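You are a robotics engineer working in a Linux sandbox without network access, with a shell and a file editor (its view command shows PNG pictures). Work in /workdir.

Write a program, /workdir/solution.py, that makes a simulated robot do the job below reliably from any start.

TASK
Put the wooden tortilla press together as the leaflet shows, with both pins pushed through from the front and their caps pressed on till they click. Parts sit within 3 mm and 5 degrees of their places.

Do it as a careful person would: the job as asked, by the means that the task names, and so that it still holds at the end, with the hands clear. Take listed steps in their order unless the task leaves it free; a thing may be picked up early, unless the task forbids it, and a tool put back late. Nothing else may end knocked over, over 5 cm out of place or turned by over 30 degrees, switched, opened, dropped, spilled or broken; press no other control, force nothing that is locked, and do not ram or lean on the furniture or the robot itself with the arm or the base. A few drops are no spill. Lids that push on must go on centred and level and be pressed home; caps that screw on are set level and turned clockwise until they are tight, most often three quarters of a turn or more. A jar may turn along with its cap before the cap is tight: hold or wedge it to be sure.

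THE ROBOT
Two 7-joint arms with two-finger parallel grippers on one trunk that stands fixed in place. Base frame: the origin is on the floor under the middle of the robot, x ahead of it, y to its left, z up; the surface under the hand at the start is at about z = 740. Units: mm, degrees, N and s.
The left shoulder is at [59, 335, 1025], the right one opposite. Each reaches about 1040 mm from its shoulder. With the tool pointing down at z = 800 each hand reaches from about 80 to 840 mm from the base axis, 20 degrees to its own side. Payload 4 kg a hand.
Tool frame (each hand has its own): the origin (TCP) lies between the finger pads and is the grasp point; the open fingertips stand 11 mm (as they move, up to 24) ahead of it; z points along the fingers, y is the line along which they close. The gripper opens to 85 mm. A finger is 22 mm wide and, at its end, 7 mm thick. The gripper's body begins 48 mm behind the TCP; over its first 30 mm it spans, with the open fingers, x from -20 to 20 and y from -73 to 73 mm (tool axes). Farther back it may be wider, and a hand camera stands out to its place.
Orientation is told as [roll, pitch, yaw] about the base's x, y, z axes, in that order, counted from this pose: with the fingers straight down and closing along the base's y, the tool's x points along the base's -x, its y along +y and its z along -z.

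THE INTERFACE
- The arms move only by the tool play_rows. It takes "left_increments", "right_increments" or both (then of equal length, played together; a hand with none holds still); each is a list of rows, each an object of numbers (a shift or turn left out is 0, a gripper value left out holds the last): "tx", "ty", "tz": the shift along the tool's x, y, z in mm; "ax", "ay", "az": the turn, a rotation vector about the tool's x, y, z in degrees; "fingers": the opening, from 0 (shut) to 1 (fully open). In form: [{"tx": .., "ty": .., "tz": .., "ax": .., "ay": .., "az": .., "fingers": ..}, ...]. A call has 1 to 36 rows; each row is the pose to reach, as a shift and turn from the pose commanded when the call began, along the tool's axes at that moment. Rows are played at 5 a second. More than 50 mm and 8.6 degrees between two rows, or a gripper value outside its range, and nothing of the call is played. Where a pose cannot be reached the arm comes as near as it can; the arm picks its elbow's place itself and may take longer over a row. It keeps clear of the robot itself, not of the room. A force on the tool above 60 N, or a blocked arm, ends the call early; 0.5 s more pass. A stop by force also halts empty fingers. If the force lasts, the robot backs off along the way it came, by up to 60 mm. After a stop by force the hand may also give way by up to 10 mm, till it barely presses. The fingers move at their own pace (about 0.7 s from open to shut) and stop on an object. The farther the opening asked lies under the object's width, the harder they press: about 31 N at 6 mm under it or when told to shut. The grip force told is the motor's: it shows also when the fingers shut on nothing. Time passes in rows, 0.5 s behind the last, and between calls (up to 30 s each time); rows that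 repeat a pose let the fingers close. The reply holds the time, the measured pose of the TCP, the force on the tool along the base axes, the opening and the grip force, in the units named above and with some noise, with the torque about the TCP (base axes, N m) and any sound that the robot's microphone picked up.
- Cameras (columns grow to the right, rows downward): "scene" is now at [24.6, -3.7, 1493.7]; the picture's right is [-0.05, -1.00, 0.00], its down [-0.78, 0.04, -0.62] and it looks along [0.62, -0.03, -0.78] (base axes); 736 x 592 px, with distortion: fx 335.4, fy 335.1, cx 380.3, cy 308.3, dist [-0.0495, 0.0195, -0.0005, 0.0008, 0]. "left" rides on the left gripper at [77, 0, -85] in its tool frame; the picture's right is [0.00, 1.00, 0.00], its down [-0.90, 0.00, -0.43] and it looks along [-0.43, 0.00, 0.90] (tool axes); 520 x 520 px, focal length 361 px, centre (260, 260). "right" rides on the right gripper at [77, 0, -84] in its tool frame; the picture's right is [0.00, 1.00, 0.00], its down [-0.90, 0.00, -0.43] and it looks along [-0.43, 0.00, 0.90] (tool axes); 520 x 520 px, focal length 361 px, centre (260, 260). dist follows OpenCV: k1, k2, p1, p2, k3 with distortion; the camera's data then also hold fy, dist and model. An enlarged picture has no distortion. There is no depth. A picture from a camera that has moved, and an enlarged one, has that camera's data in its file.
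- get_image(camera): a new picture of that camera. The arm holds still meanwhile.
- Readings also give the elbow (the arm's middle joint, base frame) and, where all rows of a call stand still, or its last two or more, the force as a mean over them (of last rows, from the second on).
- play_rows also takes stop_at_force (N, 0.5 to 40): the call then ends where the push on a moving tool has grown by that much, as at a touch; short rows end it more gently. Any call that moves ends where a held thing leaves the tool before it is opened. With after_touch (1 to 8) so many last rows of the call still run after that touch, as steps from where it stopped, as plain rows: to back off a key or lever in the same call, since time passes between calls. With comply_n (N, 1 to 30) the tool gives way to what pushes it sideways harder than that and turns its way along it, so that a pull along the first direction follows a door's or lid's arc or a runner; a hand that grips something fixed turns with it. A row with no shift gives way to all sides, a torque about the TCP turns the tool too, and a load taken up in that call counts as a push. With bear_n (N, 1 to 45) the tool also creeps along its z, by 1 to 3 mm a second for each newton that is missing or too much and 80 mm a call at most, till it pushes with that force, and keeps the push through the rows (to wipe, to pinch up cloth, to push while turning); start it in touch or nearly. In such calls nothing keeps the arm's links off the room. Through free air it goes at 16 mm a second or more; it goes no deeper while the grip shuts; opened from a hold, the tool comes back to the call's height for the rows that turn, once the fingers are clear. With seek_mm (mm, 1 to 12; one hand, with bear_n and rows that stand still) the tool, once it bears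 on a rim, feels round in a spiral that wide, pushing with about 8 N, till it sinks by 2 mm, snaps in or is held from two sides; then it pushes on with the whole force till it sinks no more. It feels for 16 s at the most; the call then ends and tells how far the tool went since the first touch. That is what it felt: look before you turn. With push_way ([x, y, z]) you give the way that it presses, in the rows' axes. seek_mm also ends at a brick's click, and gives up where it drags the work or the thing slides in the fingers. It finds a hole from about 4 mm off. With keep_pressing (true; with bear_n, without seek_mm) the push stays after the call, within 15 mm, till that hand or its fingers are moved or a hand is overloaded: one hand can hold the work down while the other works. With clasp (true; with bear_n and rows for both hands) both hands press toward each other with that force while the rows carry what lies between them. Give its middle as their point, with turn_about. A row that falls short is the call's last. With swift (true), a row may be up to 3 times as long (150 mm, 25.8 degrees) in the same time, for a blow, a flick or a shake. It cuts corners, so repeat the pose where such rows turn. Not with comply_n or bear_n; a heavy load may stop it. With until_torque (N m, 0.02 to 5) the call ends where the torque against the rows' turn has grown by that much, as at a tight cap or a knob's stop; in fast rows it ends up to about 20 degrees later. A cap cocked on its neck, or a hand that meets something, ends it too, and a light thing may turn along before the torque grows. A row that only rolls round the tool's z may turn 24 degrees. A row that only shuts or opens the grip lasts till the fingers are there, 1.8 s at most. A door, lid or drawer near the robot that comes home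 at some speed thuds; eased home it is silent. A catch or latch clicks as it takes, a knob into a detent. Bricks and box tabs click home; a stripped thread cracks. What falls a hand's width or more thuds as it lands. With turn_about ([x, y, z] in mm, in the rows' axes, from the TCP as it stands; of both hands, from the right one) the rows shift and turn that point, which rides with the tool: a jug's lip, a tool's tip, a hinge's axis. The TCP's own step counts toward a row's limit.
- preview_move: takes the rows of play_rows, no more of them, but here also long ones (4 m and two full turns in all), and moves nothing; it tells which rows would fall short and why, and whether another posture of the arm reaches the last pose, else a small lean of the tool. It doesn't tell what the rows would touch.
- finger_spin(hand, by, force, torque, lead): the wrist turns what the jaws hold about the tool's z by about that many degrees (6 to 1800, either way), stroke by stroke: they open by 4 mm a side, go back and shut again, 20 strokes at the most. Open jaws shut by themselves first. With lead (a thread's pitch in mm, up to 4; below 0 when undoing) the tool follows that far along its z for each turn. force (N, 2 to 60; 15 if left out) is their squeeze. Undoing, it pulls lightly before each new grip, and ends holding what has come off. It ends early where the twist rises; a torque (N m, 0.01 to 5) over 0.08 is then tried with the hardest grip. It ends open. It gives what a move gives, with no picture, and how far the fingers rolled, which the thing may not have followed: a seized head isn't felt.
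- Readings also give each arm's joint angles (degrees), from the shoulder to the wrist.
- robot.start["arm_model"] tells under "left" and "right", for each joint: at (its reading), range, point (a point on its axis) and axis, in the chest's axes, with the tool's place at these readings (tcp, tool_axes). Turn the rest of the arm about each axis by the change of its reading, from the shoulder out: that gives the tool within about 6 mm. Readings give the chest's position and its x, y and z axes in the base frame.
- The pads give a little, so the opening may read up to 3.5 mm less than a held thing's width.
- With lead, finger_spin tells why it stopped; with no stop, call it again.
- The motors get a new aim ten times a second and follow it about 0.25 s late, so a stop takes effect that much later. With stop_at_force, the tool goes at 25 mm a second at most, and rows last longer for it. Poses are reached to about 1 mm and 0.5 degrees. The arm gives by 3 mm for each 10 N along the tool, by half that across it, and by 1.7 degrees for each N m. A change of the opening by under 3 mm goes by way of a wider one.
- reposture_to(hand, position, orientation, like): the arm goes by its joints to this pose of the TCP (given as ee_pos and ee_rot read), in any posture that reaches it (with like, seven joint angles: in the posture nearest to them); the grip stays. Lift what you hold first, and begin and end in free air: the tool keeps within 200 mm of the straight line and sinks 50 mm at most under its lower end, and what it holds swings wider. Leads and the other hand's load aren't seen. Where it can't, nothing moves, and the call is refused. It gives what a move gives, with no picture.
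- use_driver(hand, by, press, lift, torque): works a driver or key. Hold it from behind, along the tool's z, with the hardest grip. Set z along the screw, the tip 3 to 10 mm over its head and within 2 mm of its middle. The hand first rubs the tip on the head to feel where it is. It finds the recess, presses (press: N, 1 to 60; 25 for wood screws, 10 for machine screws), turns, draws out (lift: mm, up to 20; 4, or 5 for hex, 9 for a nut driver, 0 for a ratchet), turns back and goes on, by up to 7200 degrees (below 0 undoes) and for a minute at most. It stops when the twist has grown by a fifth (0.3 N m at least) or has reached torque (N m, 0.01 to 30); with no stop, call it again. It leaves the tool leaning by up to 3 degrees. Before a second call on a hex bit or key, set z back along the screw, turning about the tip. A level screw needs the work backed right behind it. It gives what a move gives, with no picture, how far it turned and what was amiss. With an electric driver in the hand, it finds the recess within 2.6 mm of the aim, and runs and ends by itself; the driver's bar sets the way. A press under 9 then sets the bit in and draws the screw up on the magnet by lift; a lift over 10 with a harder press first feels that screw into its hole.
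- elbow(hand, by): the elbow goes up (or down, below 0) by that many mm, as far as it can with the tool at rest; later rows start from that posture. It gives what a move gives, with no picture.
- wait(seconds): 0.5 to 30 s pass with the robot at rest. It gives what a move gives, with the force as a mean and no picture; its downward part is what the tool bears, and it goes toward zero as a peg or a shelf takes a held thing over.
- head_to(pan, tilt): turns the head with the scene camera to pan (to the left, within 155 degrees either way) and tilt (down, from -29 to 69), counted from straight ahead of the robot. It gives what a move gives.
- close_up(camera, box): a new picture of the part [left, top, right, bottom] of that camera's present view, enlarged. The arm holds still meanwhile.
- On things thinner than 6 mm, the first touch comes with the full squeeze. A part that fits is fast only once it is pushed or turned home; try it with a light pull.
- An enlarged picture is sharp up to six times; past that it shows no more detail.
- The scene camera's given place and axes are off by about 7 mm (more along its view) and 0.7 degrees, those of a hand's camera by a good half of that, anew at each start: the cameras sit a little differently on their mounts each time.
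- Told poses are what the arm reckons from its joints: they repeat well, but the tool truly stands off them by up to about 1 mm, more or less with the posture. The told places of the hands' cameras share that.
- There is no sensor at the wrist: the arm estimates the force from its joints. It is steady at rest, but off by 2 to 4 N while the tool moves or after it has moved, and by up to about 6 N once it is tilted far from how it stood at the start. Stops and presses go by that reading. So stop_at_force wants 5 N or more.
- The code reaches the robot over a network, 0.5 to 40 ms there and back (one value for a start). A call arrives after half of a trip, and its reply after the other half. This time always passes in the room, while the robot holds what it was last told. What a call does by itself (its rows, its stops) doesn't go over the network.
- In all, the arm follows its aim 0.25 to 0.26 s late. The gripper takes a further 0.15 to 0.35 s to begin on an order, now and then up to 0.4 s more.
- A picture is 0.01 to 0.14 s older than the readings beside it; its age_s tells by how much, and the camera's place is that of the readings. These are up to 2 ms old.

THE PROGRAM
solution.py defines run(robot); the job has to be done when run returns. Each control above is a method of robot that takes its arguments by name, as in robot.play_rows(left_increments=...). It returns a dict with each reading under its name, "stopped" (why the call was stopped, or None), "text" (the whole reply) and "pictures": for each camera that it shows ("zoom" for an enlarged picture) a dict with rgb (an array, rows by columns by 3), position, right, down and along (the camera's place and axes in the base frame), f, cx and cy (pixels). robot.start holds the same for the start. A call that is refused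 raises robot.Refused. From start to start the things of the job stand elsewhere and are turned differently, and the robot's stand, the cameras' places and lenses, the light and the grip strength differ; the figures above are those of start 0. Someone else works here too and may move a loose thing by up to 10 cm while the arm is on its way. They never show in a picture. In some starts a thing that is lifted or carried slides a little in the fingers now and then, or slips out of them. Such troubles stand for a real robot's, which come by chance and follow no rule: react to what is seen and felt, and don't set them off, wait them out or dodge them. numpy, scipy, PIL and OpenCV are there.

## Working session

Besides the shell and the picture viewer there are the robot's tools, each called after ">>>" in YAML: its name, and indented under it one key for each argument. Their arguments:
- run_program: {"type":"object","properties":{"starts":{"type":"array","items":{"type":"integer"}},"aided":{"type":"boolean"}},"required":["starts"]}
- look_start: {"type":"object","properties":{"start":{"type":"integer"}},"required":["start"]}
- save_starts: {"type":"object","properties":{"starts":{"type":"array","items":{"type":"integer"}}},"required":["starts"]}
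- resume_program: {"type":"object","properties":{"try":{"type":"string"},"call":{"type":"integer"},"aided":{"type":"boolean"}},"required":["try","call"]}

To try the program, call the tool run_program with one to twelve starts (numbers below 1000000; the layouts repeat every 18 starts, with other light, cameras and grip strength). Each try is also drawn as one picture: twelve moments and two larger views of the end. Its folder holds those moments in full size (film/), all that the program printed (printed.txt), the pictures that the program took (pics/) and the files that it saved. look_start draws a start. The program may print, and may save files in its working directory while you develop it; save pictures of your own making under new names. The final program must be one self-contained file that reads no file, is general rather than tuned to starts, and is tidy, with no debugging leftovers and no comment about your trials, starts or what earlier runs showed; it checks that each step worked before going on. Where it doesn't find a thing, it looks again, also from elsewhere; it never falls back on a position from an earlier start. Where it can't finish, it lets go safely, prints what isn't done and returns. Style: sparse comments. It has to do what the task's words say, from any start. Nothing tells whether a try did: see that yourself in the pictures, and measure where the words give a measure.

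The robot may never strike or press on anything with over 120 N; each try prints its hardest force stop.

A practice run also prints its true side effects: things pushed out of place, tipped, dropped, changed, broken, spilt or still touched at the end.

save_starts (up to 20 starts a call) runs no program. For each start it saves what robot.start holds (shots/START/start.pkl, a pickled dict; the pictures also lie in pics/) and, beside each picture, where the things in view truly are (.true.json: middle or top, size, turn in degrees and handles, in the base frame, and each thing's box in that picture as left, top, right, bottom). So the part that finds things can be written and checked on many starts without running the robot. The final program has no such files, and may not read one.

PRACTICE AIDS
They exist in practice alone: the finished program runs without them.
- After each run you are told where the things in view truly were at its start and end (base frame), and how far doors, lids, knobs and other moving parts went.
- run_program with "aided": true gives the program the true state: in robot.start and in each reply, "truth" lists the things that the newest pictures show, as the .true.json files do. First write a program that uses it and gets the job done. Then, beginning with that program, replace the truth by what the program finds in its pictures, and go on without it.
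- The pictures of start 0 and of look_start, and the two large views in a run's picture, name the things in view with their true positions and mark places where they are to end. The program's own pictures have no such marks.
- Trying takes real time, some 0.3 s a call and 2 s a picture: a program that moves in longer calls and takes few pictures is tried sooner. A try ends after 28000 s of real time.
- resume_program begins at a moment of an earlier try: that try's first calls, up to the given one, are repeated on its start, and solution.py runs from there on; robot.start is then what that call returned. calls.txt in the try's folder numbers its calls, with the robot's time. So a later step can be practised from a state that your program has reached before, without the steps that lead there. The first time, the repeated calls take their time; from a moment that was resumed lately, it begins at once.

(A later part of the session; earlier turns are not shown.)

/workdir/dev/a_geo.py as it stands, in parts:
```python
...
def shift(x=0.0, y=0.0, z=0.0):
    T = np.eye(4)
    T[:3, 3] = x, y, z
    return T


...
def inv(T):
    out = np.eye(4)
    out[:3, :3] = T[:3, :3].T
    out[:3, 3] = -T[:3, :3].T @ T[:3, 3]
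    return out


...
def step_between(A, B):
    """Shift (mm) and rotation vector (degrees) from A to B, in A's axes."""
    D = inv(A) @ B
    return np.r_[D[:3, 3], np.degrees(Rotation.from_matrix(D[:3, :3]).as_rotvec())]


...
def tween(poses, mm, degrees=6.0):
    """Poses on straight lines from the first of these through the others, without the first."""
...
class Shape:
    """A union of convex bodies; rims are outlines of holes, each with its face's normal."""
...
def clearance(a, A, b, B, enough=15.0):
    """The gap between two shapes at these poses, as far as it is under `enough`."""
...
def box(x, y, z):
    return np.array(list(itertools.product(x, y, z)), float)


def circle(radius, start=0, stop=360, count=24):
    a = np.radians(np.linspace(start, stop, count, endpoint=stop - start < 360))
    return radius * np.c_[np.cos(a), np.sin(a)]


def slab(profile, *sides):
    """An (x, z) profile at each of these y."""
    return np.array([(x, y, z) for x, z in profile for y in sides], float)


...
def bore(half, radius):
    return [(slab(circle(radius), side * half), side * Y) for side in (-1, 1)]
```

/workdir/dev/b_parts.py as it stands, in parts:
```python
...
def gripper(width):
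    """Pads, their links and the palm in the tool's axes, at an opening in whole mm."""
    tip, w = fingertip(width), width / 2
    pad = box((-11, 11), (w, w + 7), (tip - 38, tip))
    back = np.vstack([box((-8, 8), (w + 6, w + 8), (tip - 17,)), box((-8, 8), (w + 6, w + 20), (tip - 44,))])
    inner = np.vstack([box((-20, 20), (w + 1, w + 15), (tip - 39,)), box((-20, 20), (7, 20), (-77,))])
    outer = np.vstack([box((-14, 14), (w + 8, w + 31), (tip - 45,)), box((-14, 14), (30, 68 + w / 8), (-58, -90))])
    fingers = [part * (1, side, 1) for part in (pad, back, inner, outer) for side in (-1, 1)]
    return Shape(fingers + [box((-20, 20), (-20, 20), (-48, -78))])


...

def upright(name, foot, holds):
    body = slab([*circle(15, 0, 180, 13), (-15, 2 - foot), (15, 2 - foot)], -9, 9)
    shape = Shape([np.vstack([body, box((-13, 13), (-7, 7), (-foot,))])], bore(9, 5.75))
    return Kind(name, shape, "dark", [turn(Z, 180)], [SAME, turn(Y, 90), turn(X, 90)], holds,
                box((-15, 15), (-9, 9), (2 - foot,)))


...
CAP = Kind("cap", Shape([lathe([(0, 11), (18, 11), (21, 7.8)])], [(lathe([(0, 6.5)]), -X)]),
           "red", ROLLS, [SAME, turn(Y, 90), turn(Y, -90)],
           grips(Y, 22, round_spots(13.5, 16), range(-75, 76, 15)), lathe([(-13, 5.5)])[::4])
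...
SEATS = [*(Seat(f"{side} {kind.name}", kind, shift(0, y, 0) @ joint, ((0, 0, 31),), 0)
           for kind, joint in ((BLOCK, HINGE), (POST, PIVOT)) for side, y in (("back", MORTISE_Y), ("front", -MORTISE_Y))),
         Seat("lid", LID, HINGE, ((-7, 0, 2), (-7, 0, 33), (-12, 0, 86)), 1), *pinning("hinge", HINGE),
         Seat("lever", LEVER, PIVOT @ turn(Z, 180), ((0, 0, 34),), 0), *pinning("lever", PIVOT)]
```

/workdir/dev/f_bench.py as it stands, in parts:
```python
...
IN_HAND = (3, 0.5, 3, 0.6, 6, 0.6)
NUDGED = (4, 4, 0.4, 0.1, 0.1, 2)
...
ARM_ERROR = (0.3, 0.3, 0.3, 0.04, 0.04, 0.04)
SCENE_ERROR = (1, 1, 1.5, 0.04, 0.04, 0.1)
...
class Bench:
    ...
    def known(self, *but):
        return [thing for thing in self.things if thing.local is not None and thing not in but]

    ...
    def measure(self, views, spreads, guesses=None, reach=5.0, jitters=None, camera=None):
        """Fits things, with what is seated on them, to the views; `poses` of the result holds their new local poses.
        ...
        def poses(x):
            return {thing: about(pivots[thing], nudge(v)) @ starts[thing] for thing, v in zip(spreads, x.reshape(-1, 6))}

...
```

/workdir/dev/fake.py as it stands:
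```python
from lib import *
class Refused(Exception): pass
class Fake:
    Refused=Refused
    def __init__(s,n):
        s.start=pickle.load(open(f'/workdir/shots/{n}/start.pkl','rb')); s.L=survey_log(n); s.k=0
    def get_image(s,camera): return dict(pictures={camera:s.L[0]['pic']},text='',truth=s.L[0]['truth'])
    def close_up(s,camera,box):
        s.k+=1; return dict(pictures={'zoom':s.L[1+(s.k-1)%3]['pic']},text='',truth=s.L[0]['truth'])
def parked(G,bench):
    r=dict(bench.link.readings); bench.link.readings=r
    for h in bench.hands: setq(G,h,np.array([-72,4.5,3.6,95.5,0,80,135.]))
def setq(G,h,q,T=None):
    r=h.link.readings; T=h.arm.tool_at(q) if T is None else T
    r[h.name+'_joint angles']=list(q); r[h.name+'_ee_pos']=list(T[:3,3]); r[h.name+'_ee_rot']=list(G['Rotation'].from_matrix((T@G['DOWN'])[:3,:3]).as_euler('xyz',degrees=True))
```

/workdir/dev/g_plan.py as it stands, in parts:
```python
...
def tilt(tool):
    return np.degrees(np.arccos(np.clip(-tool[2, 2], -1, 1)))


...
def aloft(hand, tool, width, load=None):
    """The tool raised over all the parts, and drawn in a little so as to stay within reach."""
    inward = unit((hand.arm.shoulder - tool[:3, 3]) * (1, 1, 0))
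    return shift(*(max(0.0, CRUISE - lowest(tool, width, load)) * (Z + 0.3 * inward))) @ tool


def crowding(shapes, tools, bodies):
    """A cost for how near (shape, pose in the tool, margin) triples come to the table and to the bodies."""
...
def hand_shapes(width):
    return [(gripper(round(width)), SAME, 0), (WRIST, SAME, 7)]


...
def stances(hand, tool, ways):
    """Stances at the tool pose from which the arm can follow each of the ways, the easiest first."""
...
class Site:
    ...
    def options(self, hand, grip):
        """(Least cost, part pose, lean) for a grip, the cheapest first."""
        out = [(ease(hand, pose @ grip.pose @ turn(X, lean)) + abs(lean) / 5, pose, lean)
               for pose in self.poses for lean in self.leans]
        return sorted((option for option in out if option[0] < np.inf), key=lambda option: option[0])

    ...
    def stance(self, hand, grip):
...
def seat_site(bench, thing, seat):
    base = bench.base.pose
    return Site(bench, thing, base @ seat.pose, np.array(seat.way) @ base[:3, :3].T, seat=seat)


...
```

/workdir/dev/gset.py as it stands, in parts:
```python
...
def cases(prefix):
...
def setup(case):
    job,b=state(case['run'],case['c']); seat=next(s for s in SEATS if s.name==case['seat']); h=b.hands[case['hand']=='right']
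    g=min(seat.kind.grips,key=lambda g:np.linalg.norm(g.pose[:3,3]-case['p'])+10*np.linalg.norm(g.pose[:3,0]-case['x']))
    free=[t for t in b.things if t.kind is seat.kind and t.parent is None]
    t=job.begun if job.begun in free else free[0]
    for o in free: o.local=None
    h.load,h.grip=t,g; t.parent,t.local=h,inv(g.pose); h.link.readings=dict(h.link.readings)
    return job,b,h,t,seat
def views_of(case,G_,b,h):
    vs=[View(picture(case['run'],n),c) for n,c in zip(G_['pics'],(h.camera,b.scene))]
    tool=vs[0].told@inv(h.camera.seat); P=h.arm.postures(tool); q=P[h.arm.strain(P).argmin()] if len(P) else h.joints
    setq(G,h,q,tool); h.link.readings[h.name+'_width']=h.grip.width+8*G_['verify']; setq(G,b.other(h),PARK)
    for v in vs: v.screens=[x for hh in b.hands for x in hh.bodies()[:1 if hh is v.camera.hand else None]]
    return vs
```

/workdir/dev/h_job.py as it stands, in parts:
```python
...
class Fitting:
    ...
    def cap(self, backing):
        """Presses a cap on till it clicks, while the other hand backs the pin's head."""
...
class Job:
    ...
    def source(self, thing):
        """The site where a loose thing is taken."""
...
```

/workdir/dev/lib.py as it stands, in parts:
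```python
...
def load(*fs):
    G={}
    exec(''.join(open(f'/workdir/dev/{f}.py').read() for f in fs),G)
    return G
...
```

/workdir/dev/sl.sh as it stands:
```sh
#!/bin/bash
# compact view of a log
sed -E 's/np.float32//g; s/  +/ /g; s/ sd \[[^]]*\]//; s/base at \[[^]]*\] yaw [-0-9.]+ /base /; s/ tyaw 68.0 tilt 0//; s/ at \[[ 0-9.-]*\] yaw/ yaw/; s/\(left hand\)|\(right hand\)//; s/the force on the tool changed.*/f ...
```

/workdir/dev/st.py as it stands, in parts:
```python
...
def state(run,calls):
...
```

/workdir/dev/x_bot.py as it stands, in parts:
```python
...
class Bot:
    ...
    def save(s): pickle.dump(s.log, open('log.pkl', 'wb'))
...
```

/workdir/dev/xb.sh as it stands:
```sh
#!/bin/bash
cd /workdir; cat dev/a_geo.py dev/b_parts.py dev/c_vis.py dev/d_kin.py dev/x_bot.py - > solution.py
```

```bash
cd /workdir/dev; cat > /tmp/t1.py <<'EOF'
from st import *
job,b=state('014_start9',244)
seat=SEATS[6]; cap=job.begun
site=seat_site(b,cap,seat); print('cap',cap.pose.round(2))
names=[t.kind.name for t in b.known(cap)]
print(inv(b.base.pose)@b.things[9].pose, inv(b.base.pose)@b.things[10].pose)
h=b.hands[0]
for g in CAP.grips:
    o=site.options(h,g.lead)
    if not o or abs(g.pose[2,0])>0.3: continue
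    c,pose,lean=o[0]; tool=pose@g.pose
    gaps=[round(min(clearance(s,tool@l,*body)-m for s,l,m in hand_shapes(30)),1) for body in site.bodies]
    print(g.pose[:3,3],round(c,1),round(tilt(tool)),{n:x for n,x in zip(names,gaps) if x<5}, bool(site.stance(h,g)))
src=job.source(cap); print([(h.name,sum(bool(src.stance(h,g)) for g in CAP.grips)) for h in b.hands])
EOF
time PYTHONPATH=$PYTHONPATH:. python3 /tmp/t1.py | cut -c1-150 | awk 'NR<14 || NR%3==0 || /left/'; ../dev/sl.sh ../runs/014_start9/log.txt | sed -n '136,145p' | cut -c1-220
```

```text
cap [[   1.     -0.01   -0.    570.18]
 [   0.01    1.      0.   -388.97]
 [   0.     -0.      1.    763.5 ]
 [   0.      0.      0.      1.  ]]
[[  -0.     -1.     -0.   -114.41]
 [   1.     -0.     -0.01  -39.12]
 [   0.01   -0.      1.     11.19]
 [   0.      0.      0.      1.  ]] [[  -0.2    -0.98    0.    264.78]
 [   0.98   -0.2    -0.   -171.39]
 [   0.     -0.      1.     -8.53]
 [   0.      0.      0.      1.  ]]
[ 9.47  0.   15.03] 3.5 47 {'base': np.float64(-10.6), 'hinge block': np.float64(0.6)} False
[ 8.83  0.   17.45] 3.5 47 {'base': np.float64(-8.9), 'hinge block': np.float64(0.6)} False
[11.97  0.   15.03] 3.5 47 {'base': np.float64(-10.6), 'hinge block': np.float64(2.5)} False
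[ 9.47  0.   15.03] 1.4 33 {'base': np.float64(-7.6), 'hinge block': np.float64(0.9)} False
[11.97  0.   15.03] 1.4 33 {'base': np.float64(-7.6), 'hinge block': np.float64(2.7)} False
[('left', 0), ('right', 52)]
[224 t489] go [0. 0.7 0 ] at [-0.13 0.63 -0.34] F [ 0.43 -0.12 1.1 ] False
[226 t489] fit ['right75', 'scene76'] q 0.76 [0.72 0.77] base dx [-1.1 0 0. 0 0 -0.1] sh 0.82/310 ERR [-0.2 0.8 -0.6] tyaw -101.0 tilt 0
 pin yaw -11.3 dx [ 0.3 0 -0.1 0 -0.1 0 ] sh 0.70/23 ERR [ 0.8 0.7 -0.7] tyaw -101.0 tilt 91
[231 t496] fit ['right77', 'scene78'] q 0.75 [0.74 0.76] base dx [ 0.5 0.4 0 0 0. 0 ] sh 0.74/374 ERR [ 0.3 1.2 -0.7] tyaw -101.0 tilt 0
 pin yaw -11.2 dx [ 0.1 -1.4 -0.5 0.3 0 0.1] sh 0.99/72 ERR [-0.1 1.2 -1.2] tyaw -101.0 tilt 90
[231 t496] VERIFY hinge pin [-0.11 -0.12 -1.01] 0.37 0.99
[231 t496] === ADVANCE hinge cap real 798 cpu 69
[235 t505] fit ['right80'] q 1.00 [1.] cap yaw 0.7 dx [ 0 -0.1 -0.1 0 -0.1 0.6] sh 1.00/86 ERR [ 0.1 1.9 -0.3] tyaw -90.0 tilt 90
[242 t520] === ADVANCE hinge cap real 824 cpu 69
[242 t520] TROUBLE there is no way to bring the hinge cap to its seat
real	0m2.917s
user	0m2.828s
sys	0m0.063s
```

```bash
cd /workdir/dev; cat > /tmp/t1.py <<'EOF'
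from st import *
job,b=state('014_start9',244)
seat=SEATS[6]; cap=job.begun
site=seat_site(b,cap,seat)
names=[t.kind.name for t in b.known(cap)]
h=b.hands[0]
for g in CAP.grips:
    o=site.options(h,g.lead)
    if not o or g.pose[2,3]<19.5: continue
    c,pose,lean=o[0]; tool=pose@g.pose
    gaps=[float(round(min(clearance(s,tool@l,*body)-m for s,l,m in hand_shapes(30)),1)) for body in site.bodies]
    empty=[tool@shift(0,0,-70)]; empty.append(aloft(h,empty[-1],30)); laden=[shift(*o)@tool for o in site.way]; laden.append(aloft(h,laden[-1],22,(CAP.shape,inv(g.pose))))
    print(g.pose[:3,3],g.pose[0,0]>0,round(c,1),round(tilt(tool)),{n:x for n,x in zip(names,gaps) if x<5}, crowding(hand_shapes(22),[tool,*tween([tool,*laden],25)],site.bodies)<9,len(list(stances(h,tool,(empty,laden)))),bool(site.stance(h,g)))
EOF
time PYTHONPATH=$PYTHONPATH:. python3 /tmp/t1.py | cut -c1-150
```

```text
[ 8.18  0.   19.86] False 3.5 47 {'base': -7.2, 'hinge block': 0.6} False 0 False
[10.68  0.   19.86] False 3.5 47 {'base': -7.2, 'hinge block': 2.8} False 0 False
[ 8.18  0.   19.86] True 1.4 33 {'base': -3.5, 'hinge block': 0.9} False 0 False
[10.68  0.   19.86] True 1.4 33 {'base': -3.5, 'hinge block': 2.7} False 0 False
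real	0m0.971s
user	0m0.755s
sys	0m0.063s
```

```bash
cd /workdir/dev; cp -r /workdir/dev /tmp/dev_014; python3 - <<'EOF'
s=open('b_parts.py').read()
s=s.replace("return Shape(fingers + [box((-20, 20), (-20, 20), (-48, -78))])","return Shape(fingers + [np.vstack([box((-12, 12), (-20, 20), (-48,)), box((-20, 20), (-20, 20), (-55, -78))])])")
s=s.replace("""    body = slab([*circle(15, 0, 180, 13), (-15, 2 - foot), (15, 2 - foot)], -9, 9)
""","""    body = slab([*circle(UA, 0, 180, 13), (-UA, 2 - foot), (UA, 2 - foot)], -UB, UB)
""").replace("bore(9, 5.75)","bore(UB, 5.75)").replace("def upright(","import os; UA, UB = map(float, os.environ.get('U', '15 9').split())\ndef upright(")
open('b_parts.py','w').write(s)
EOF
cat > /tmp/t1.py <<'EOF'
from gset import *
from collections import defaultdict
R=defaultdict(list)
for case in cases('014'):
    if case['run'] in ('014_start13',) and case['c']>60: continue
    if not any(k in case['seat'] for k in sys.argv[1:]): continue
    job,b,h,t,seat=setup(case); row=[]
    for G_ in case['g'][:2]:
        if G_['verify']: continue
        vs=views_of(case,G_,b,h)
        for k in range(2):
          fit=b.measure(vs,{b.base:NUDGED,t:IN_HAND},None,5,[ARM_ERROR,SCENE_ERROR][:len(vs)])
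          for th,l in fit.poses.items(): th.local=l
        e=t.middle-G_['true']; A=h.pose[:3,:3]
        row+=[*(e@A),step_between(inv(h.grip.pose),t.local)[3:]@t.local[1,:3],fit.hits[0,1]/max(1,fit.count[0,1]),fit.share[1]]
    if len(row)==12: R[seat.kind.name].append(row)
for k,r in R.items():
    r=np.array(r); print(k,len(r)); print(' med',np.median(r,0).round(2)); print(' sd ',r.std(0).round(2)); print(' min',r.min(0).round(2))
EOF
for u in "15 9" "14.7 8.7" ; do (echo $u; U=$u PYTHONPATH=$PYTHONPATH:. python3 /tmp/t1.py block post) > "/tmp/o_$u.txt" & done; wait;  for u in "14.8 8.8" "14.5 8.5"; do (echo $u; U=$u PYTHONPATH=$PYTHONPATH:. python3 /tmp/t1.py block post) > "/tmp/o_$u.txt" & done; wait; cat /tmp/o_*.txt
```

```text
14.5 8.5
hinge block 25
 med [ 0.14 -0.01  0.03  0.74  0.9   0.9   0.07  0.11  0.06  1.66  0.77  0.73]
 sd  [0.68 0.55 0.57 0.75 0.13 0.13 0.87 0.57 0.82 1.26 0.11 0.1 ]
 min [-1.31 -1.7  -1.25 -0.86  0.62  0.62 -1.09 -1.42 -2.57 -2.43  0.63  0.55]
lever post 18
 med [ 0.53 -0.16 -0.55  0.21  0.9   0.9   0.19 -0.26  0.03  0.52  0.78  0.77]
 sd  [1.04 0.7  0.76 0.48 0.14 0.14 1.09 0.6  0.74 0.41 0.17 0.1 ]
 min [-1.07 -1.85 -1.39 -0.76  0.54  0.54 -1.53 -1.68 -1.53 -0.27  0.41  0.62]
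14.7 8.7
hinge block 25
 med [-0.08 -0.06  0.2   0.33  0.95  0.95  0.04  0.1   0.31  1.27  0.9   0.87]
 sd  [0.67 0.55 0.6  0.74 0.08 0.08 0.71 0.51 0.65 0.81 0.08 0.08]
 min [-1.69 -1.65 -1.11 -1.03  0.7   0.7  -1.11 -1.28 -1.57 -1.75  0.72  0.68]
lever post 18
 med [ 0.01 -0.22  0.18  0.21  0.94  0.94 -0.11 -0.16  0.44  0.43  0.9   0.89]
 sd  [0.76 0.73 0.39 0.38 0.07 0.07 0.9  0.6  0.59 0.38 0.13 0.05]
 min [-0.95 -1.87 -0.75 -0.97  0.77  0.77 -1.46 -1.88 -0.62 -0.28  0.45  0.74]
14.8 8.8
hinge block 25
 med [-0.16 -0.04  0.35  0.07  0.95  0.95 -0.11  0.1   0.6   0.98  0.93  0.9 ]
 sd  [0.65 0.53 0.55 0.77 0.1  0.1  0.69 0.49 0.51 0.76 0.07 0.08]
 min [-1.69 -1.61 -0.79 -1.3   0.7   0.7  -1.35 -1.16 -0.33 -1.39  0.72  0.72]
lever post 18
 med [-0.21 -0.15  0.26  0.19  0.95  0.95 -0.19 -0.08  0.57  0.43  0.91  0.94]
 sd  [0.68 0.73 0.46 0.39 0.07 0.07 0.81 0.61 0.59 0.52 0.07 0.05]
 min [-0.91 -1.88 -0.49 -0.93  0.72  0.72 -1.38 -1.91 -0.45 -1.14  0.76  0.81]
15 9
hinge block 25
 med [-0.47  0.05  0.56 -0.48  0.82  0.82 -0.24  0.11  0.58  0.34  0.88  0.86]
 sd  [0.65 0.54 0.6  1.07 0.12 0.12 0.72 0.48 0.5  0.64 0.1  0.06]
 min [-1.82 -1.68 -0.93 -2.03  0.62  0.62 -1.35 -1.14 -0.24 -0.95  0.69  0.75]
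lever post 18
 med [-0.4  -0.17  0.53 -0.08  0.88  0.88 -0.22 -0.15  0.56  0.29  0.91  0.85]
 sd  [0.53 0.72 0.54 0.36 0.12 0.12 0.78 0.64 0.61 0.45 0.11 0.08]
 min [-0.97 -1.86 -0.69 -0.77  0.64  0.64 -1.73 -1.93 -0.62 -0.55  0.67  0.7 ]
```

```bash
cd /workdir/runs; ls 014_start11/film; python3 -c "
from PIL import Image
a=Image.open('014_start11/film.png'); print(a.size); a.crop((0,a.height*55//100,a.width,a.height)).save('/tmp/a.png')"
```

```text
00_0s.png
01_33s.png
02_94s.png
03_135s.png
04_186s.png
05_251s.png
06_369s.png
07_480s.png
08_555s.png
09_637s.png
10_733s.png
11_817s.png
(1280, 1000)
```

View /tmp/a.png

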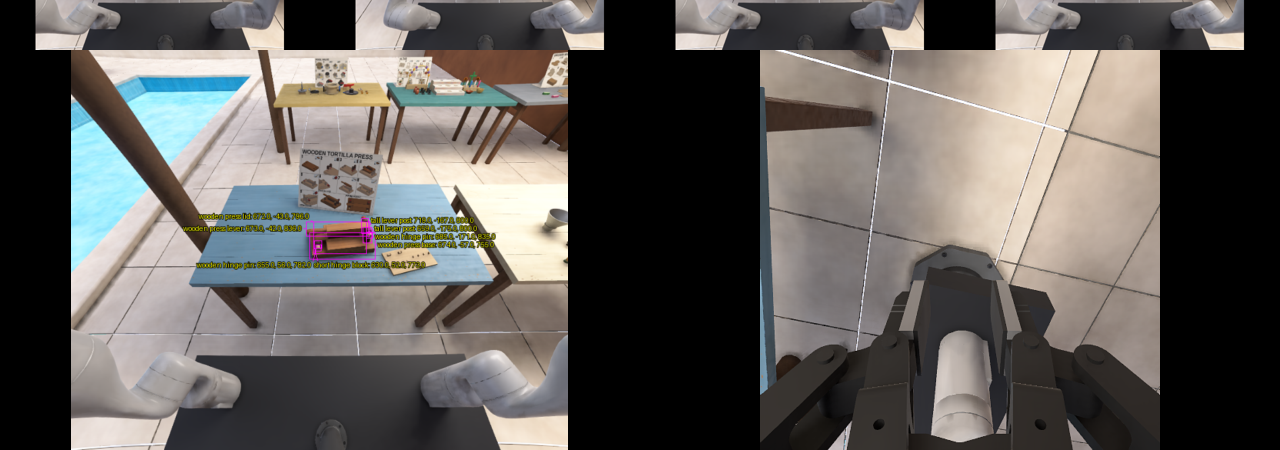

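```bash
cd /workdir/runs; python3 -c "
from PIL import Image
z=[]
for r in ('014_start11','014_start2','014_start3'):
    a=Image.open(r+'/film.png'); z.append(a.crop((240,720,440,860)).resize((700,490),Image.LANCZOS))
b=Image.open('../start0/pics/000_scene.png'); print(b.size); z.append(b.crop((220,150,520,360)).resize((700,490),Image.LANCZOS))
c=Image.new('RGB',(1400,980))
for i,x in enumerate(z): c.paste(x,(700*(i%2),490*(i//2)))
c.save('/tmp/a.png')"; ls ../shots/11/pics ../pics | head -20; python3 -c "
import json
for t in json.load(open('/workdir/shots/11/pics/000_scene.true.json'))[:3]: print(t)"
```

```text
(736, 592)
../pics:

../shots/11/pics:
000_left.json
000_left.png
000_left.true.json
000_right.json
000_right.png
000_right.true.json
000_scene.json
000_scene.png
000_scene.true.jsonTraceback (most recent call last):
  File "<string>", line 3, in <module>
    for t in json.load(open('/workdir/shots/11/pics/000_scene.true.json'))[:3]: print(t)
             ~~~~~~~~~~~~~~~~~~~~~~~~~~~~~~~~~~~~~~~~~~~~~~~~~~~~~~~~~~~~~^^^^
KeyError: slice(None, 3, None)
```

View /tmp/a.png

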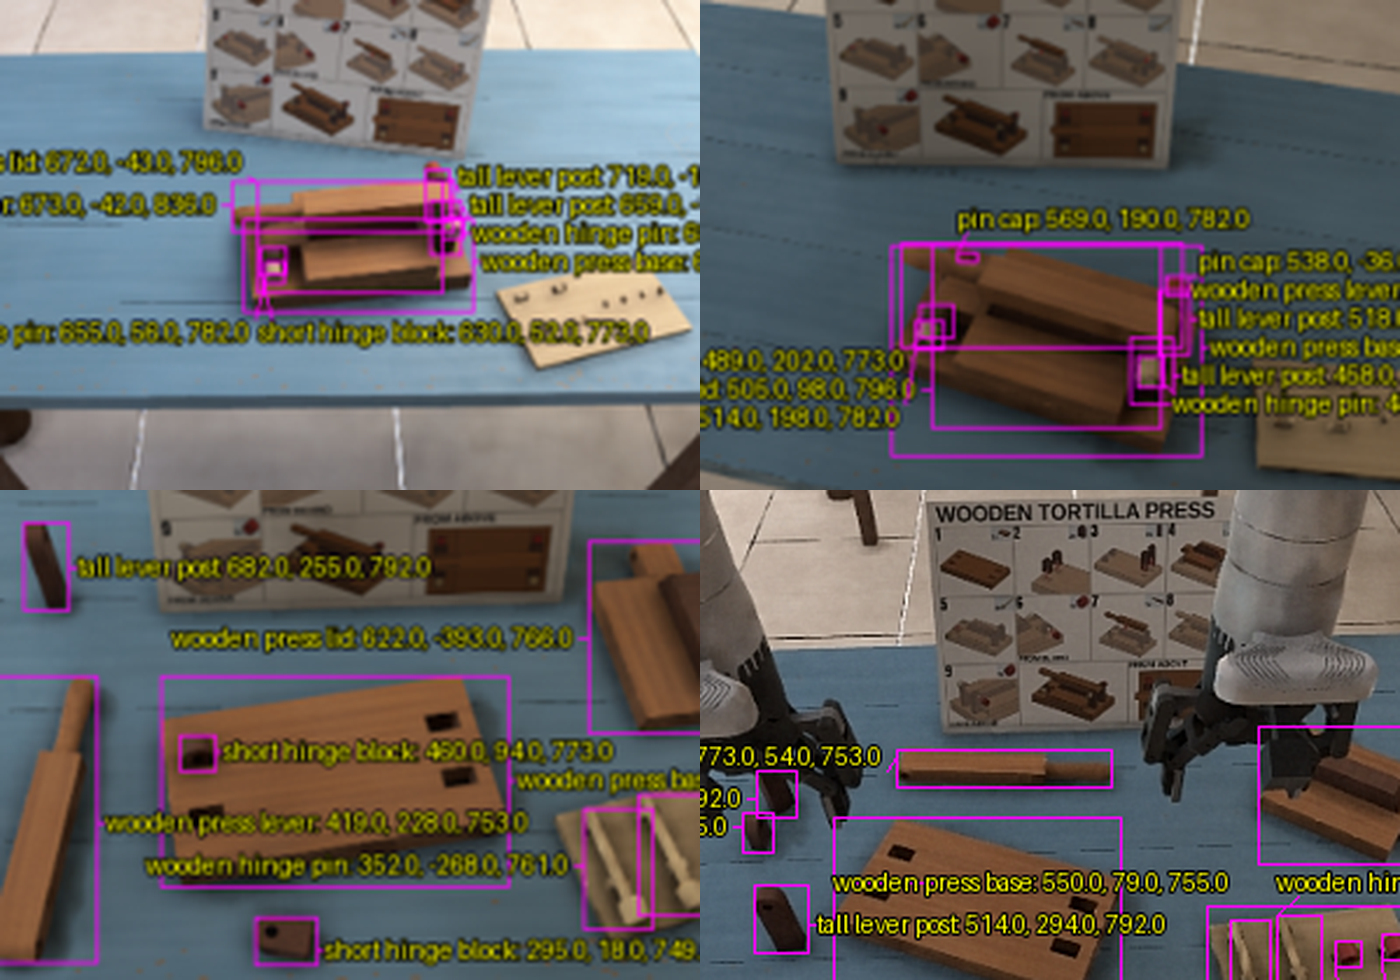

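```bash
cd /workdir; python3 -c "
import json
for s in range(18):
    j=json.load(open(f'/workdir/shots/{s}/pics/000_scene.true.json')); T=[v for v in j.values() if isinstance(v,list)][0]
    print(s,[(t['centre'][:2],t['yaw']) for t in T if 'base' in t['name']],[(t['centre'][:2],t['yaw']) for t in T if 'leaflet' in t['name']])"
```

```text
0 [([550.0, 79.0], 68.0)] []
1 [([607.0, -6.0], 67.0)] []
2 [([471.0, 90.0], 85.0)] [([855.0, 214.0], -79.0)]
3 [([450.0, -22.0], -81.0)] [([756.0, -65.0], -89.0)]
4 [([641.0, -45.0], -159.0)] []
5 [([614.0, -87.0], 4.0)] []
6 [([628.0, 54.0], 29.0)] []
7 [([498.0, -84.0], -90.0)] [([741.0, 31.0], -90.0)]
8 [([720.0, -21.0], 89.0)] []
9 [([741.0, -104.0], -102.0)] []
10 [([426.0, 69.0], -180.0)] []
11 [([649.0, -64.0], 106.0)] []
12 [([642.0, -120.0], 12.0)] []
13 [([684.0, 70.0], -76.0)] []
14 [([585.0, -6.0], 4.0)] [([884.0, 90.0], -89.0)]
15 [([484.0, 11.0], -31.0)] []
16 [([469.0, 14.0], 97.0)] [([780.0, 101.0], -101.0)]
17 [([597.0, -118.0], 12.0)] []
```

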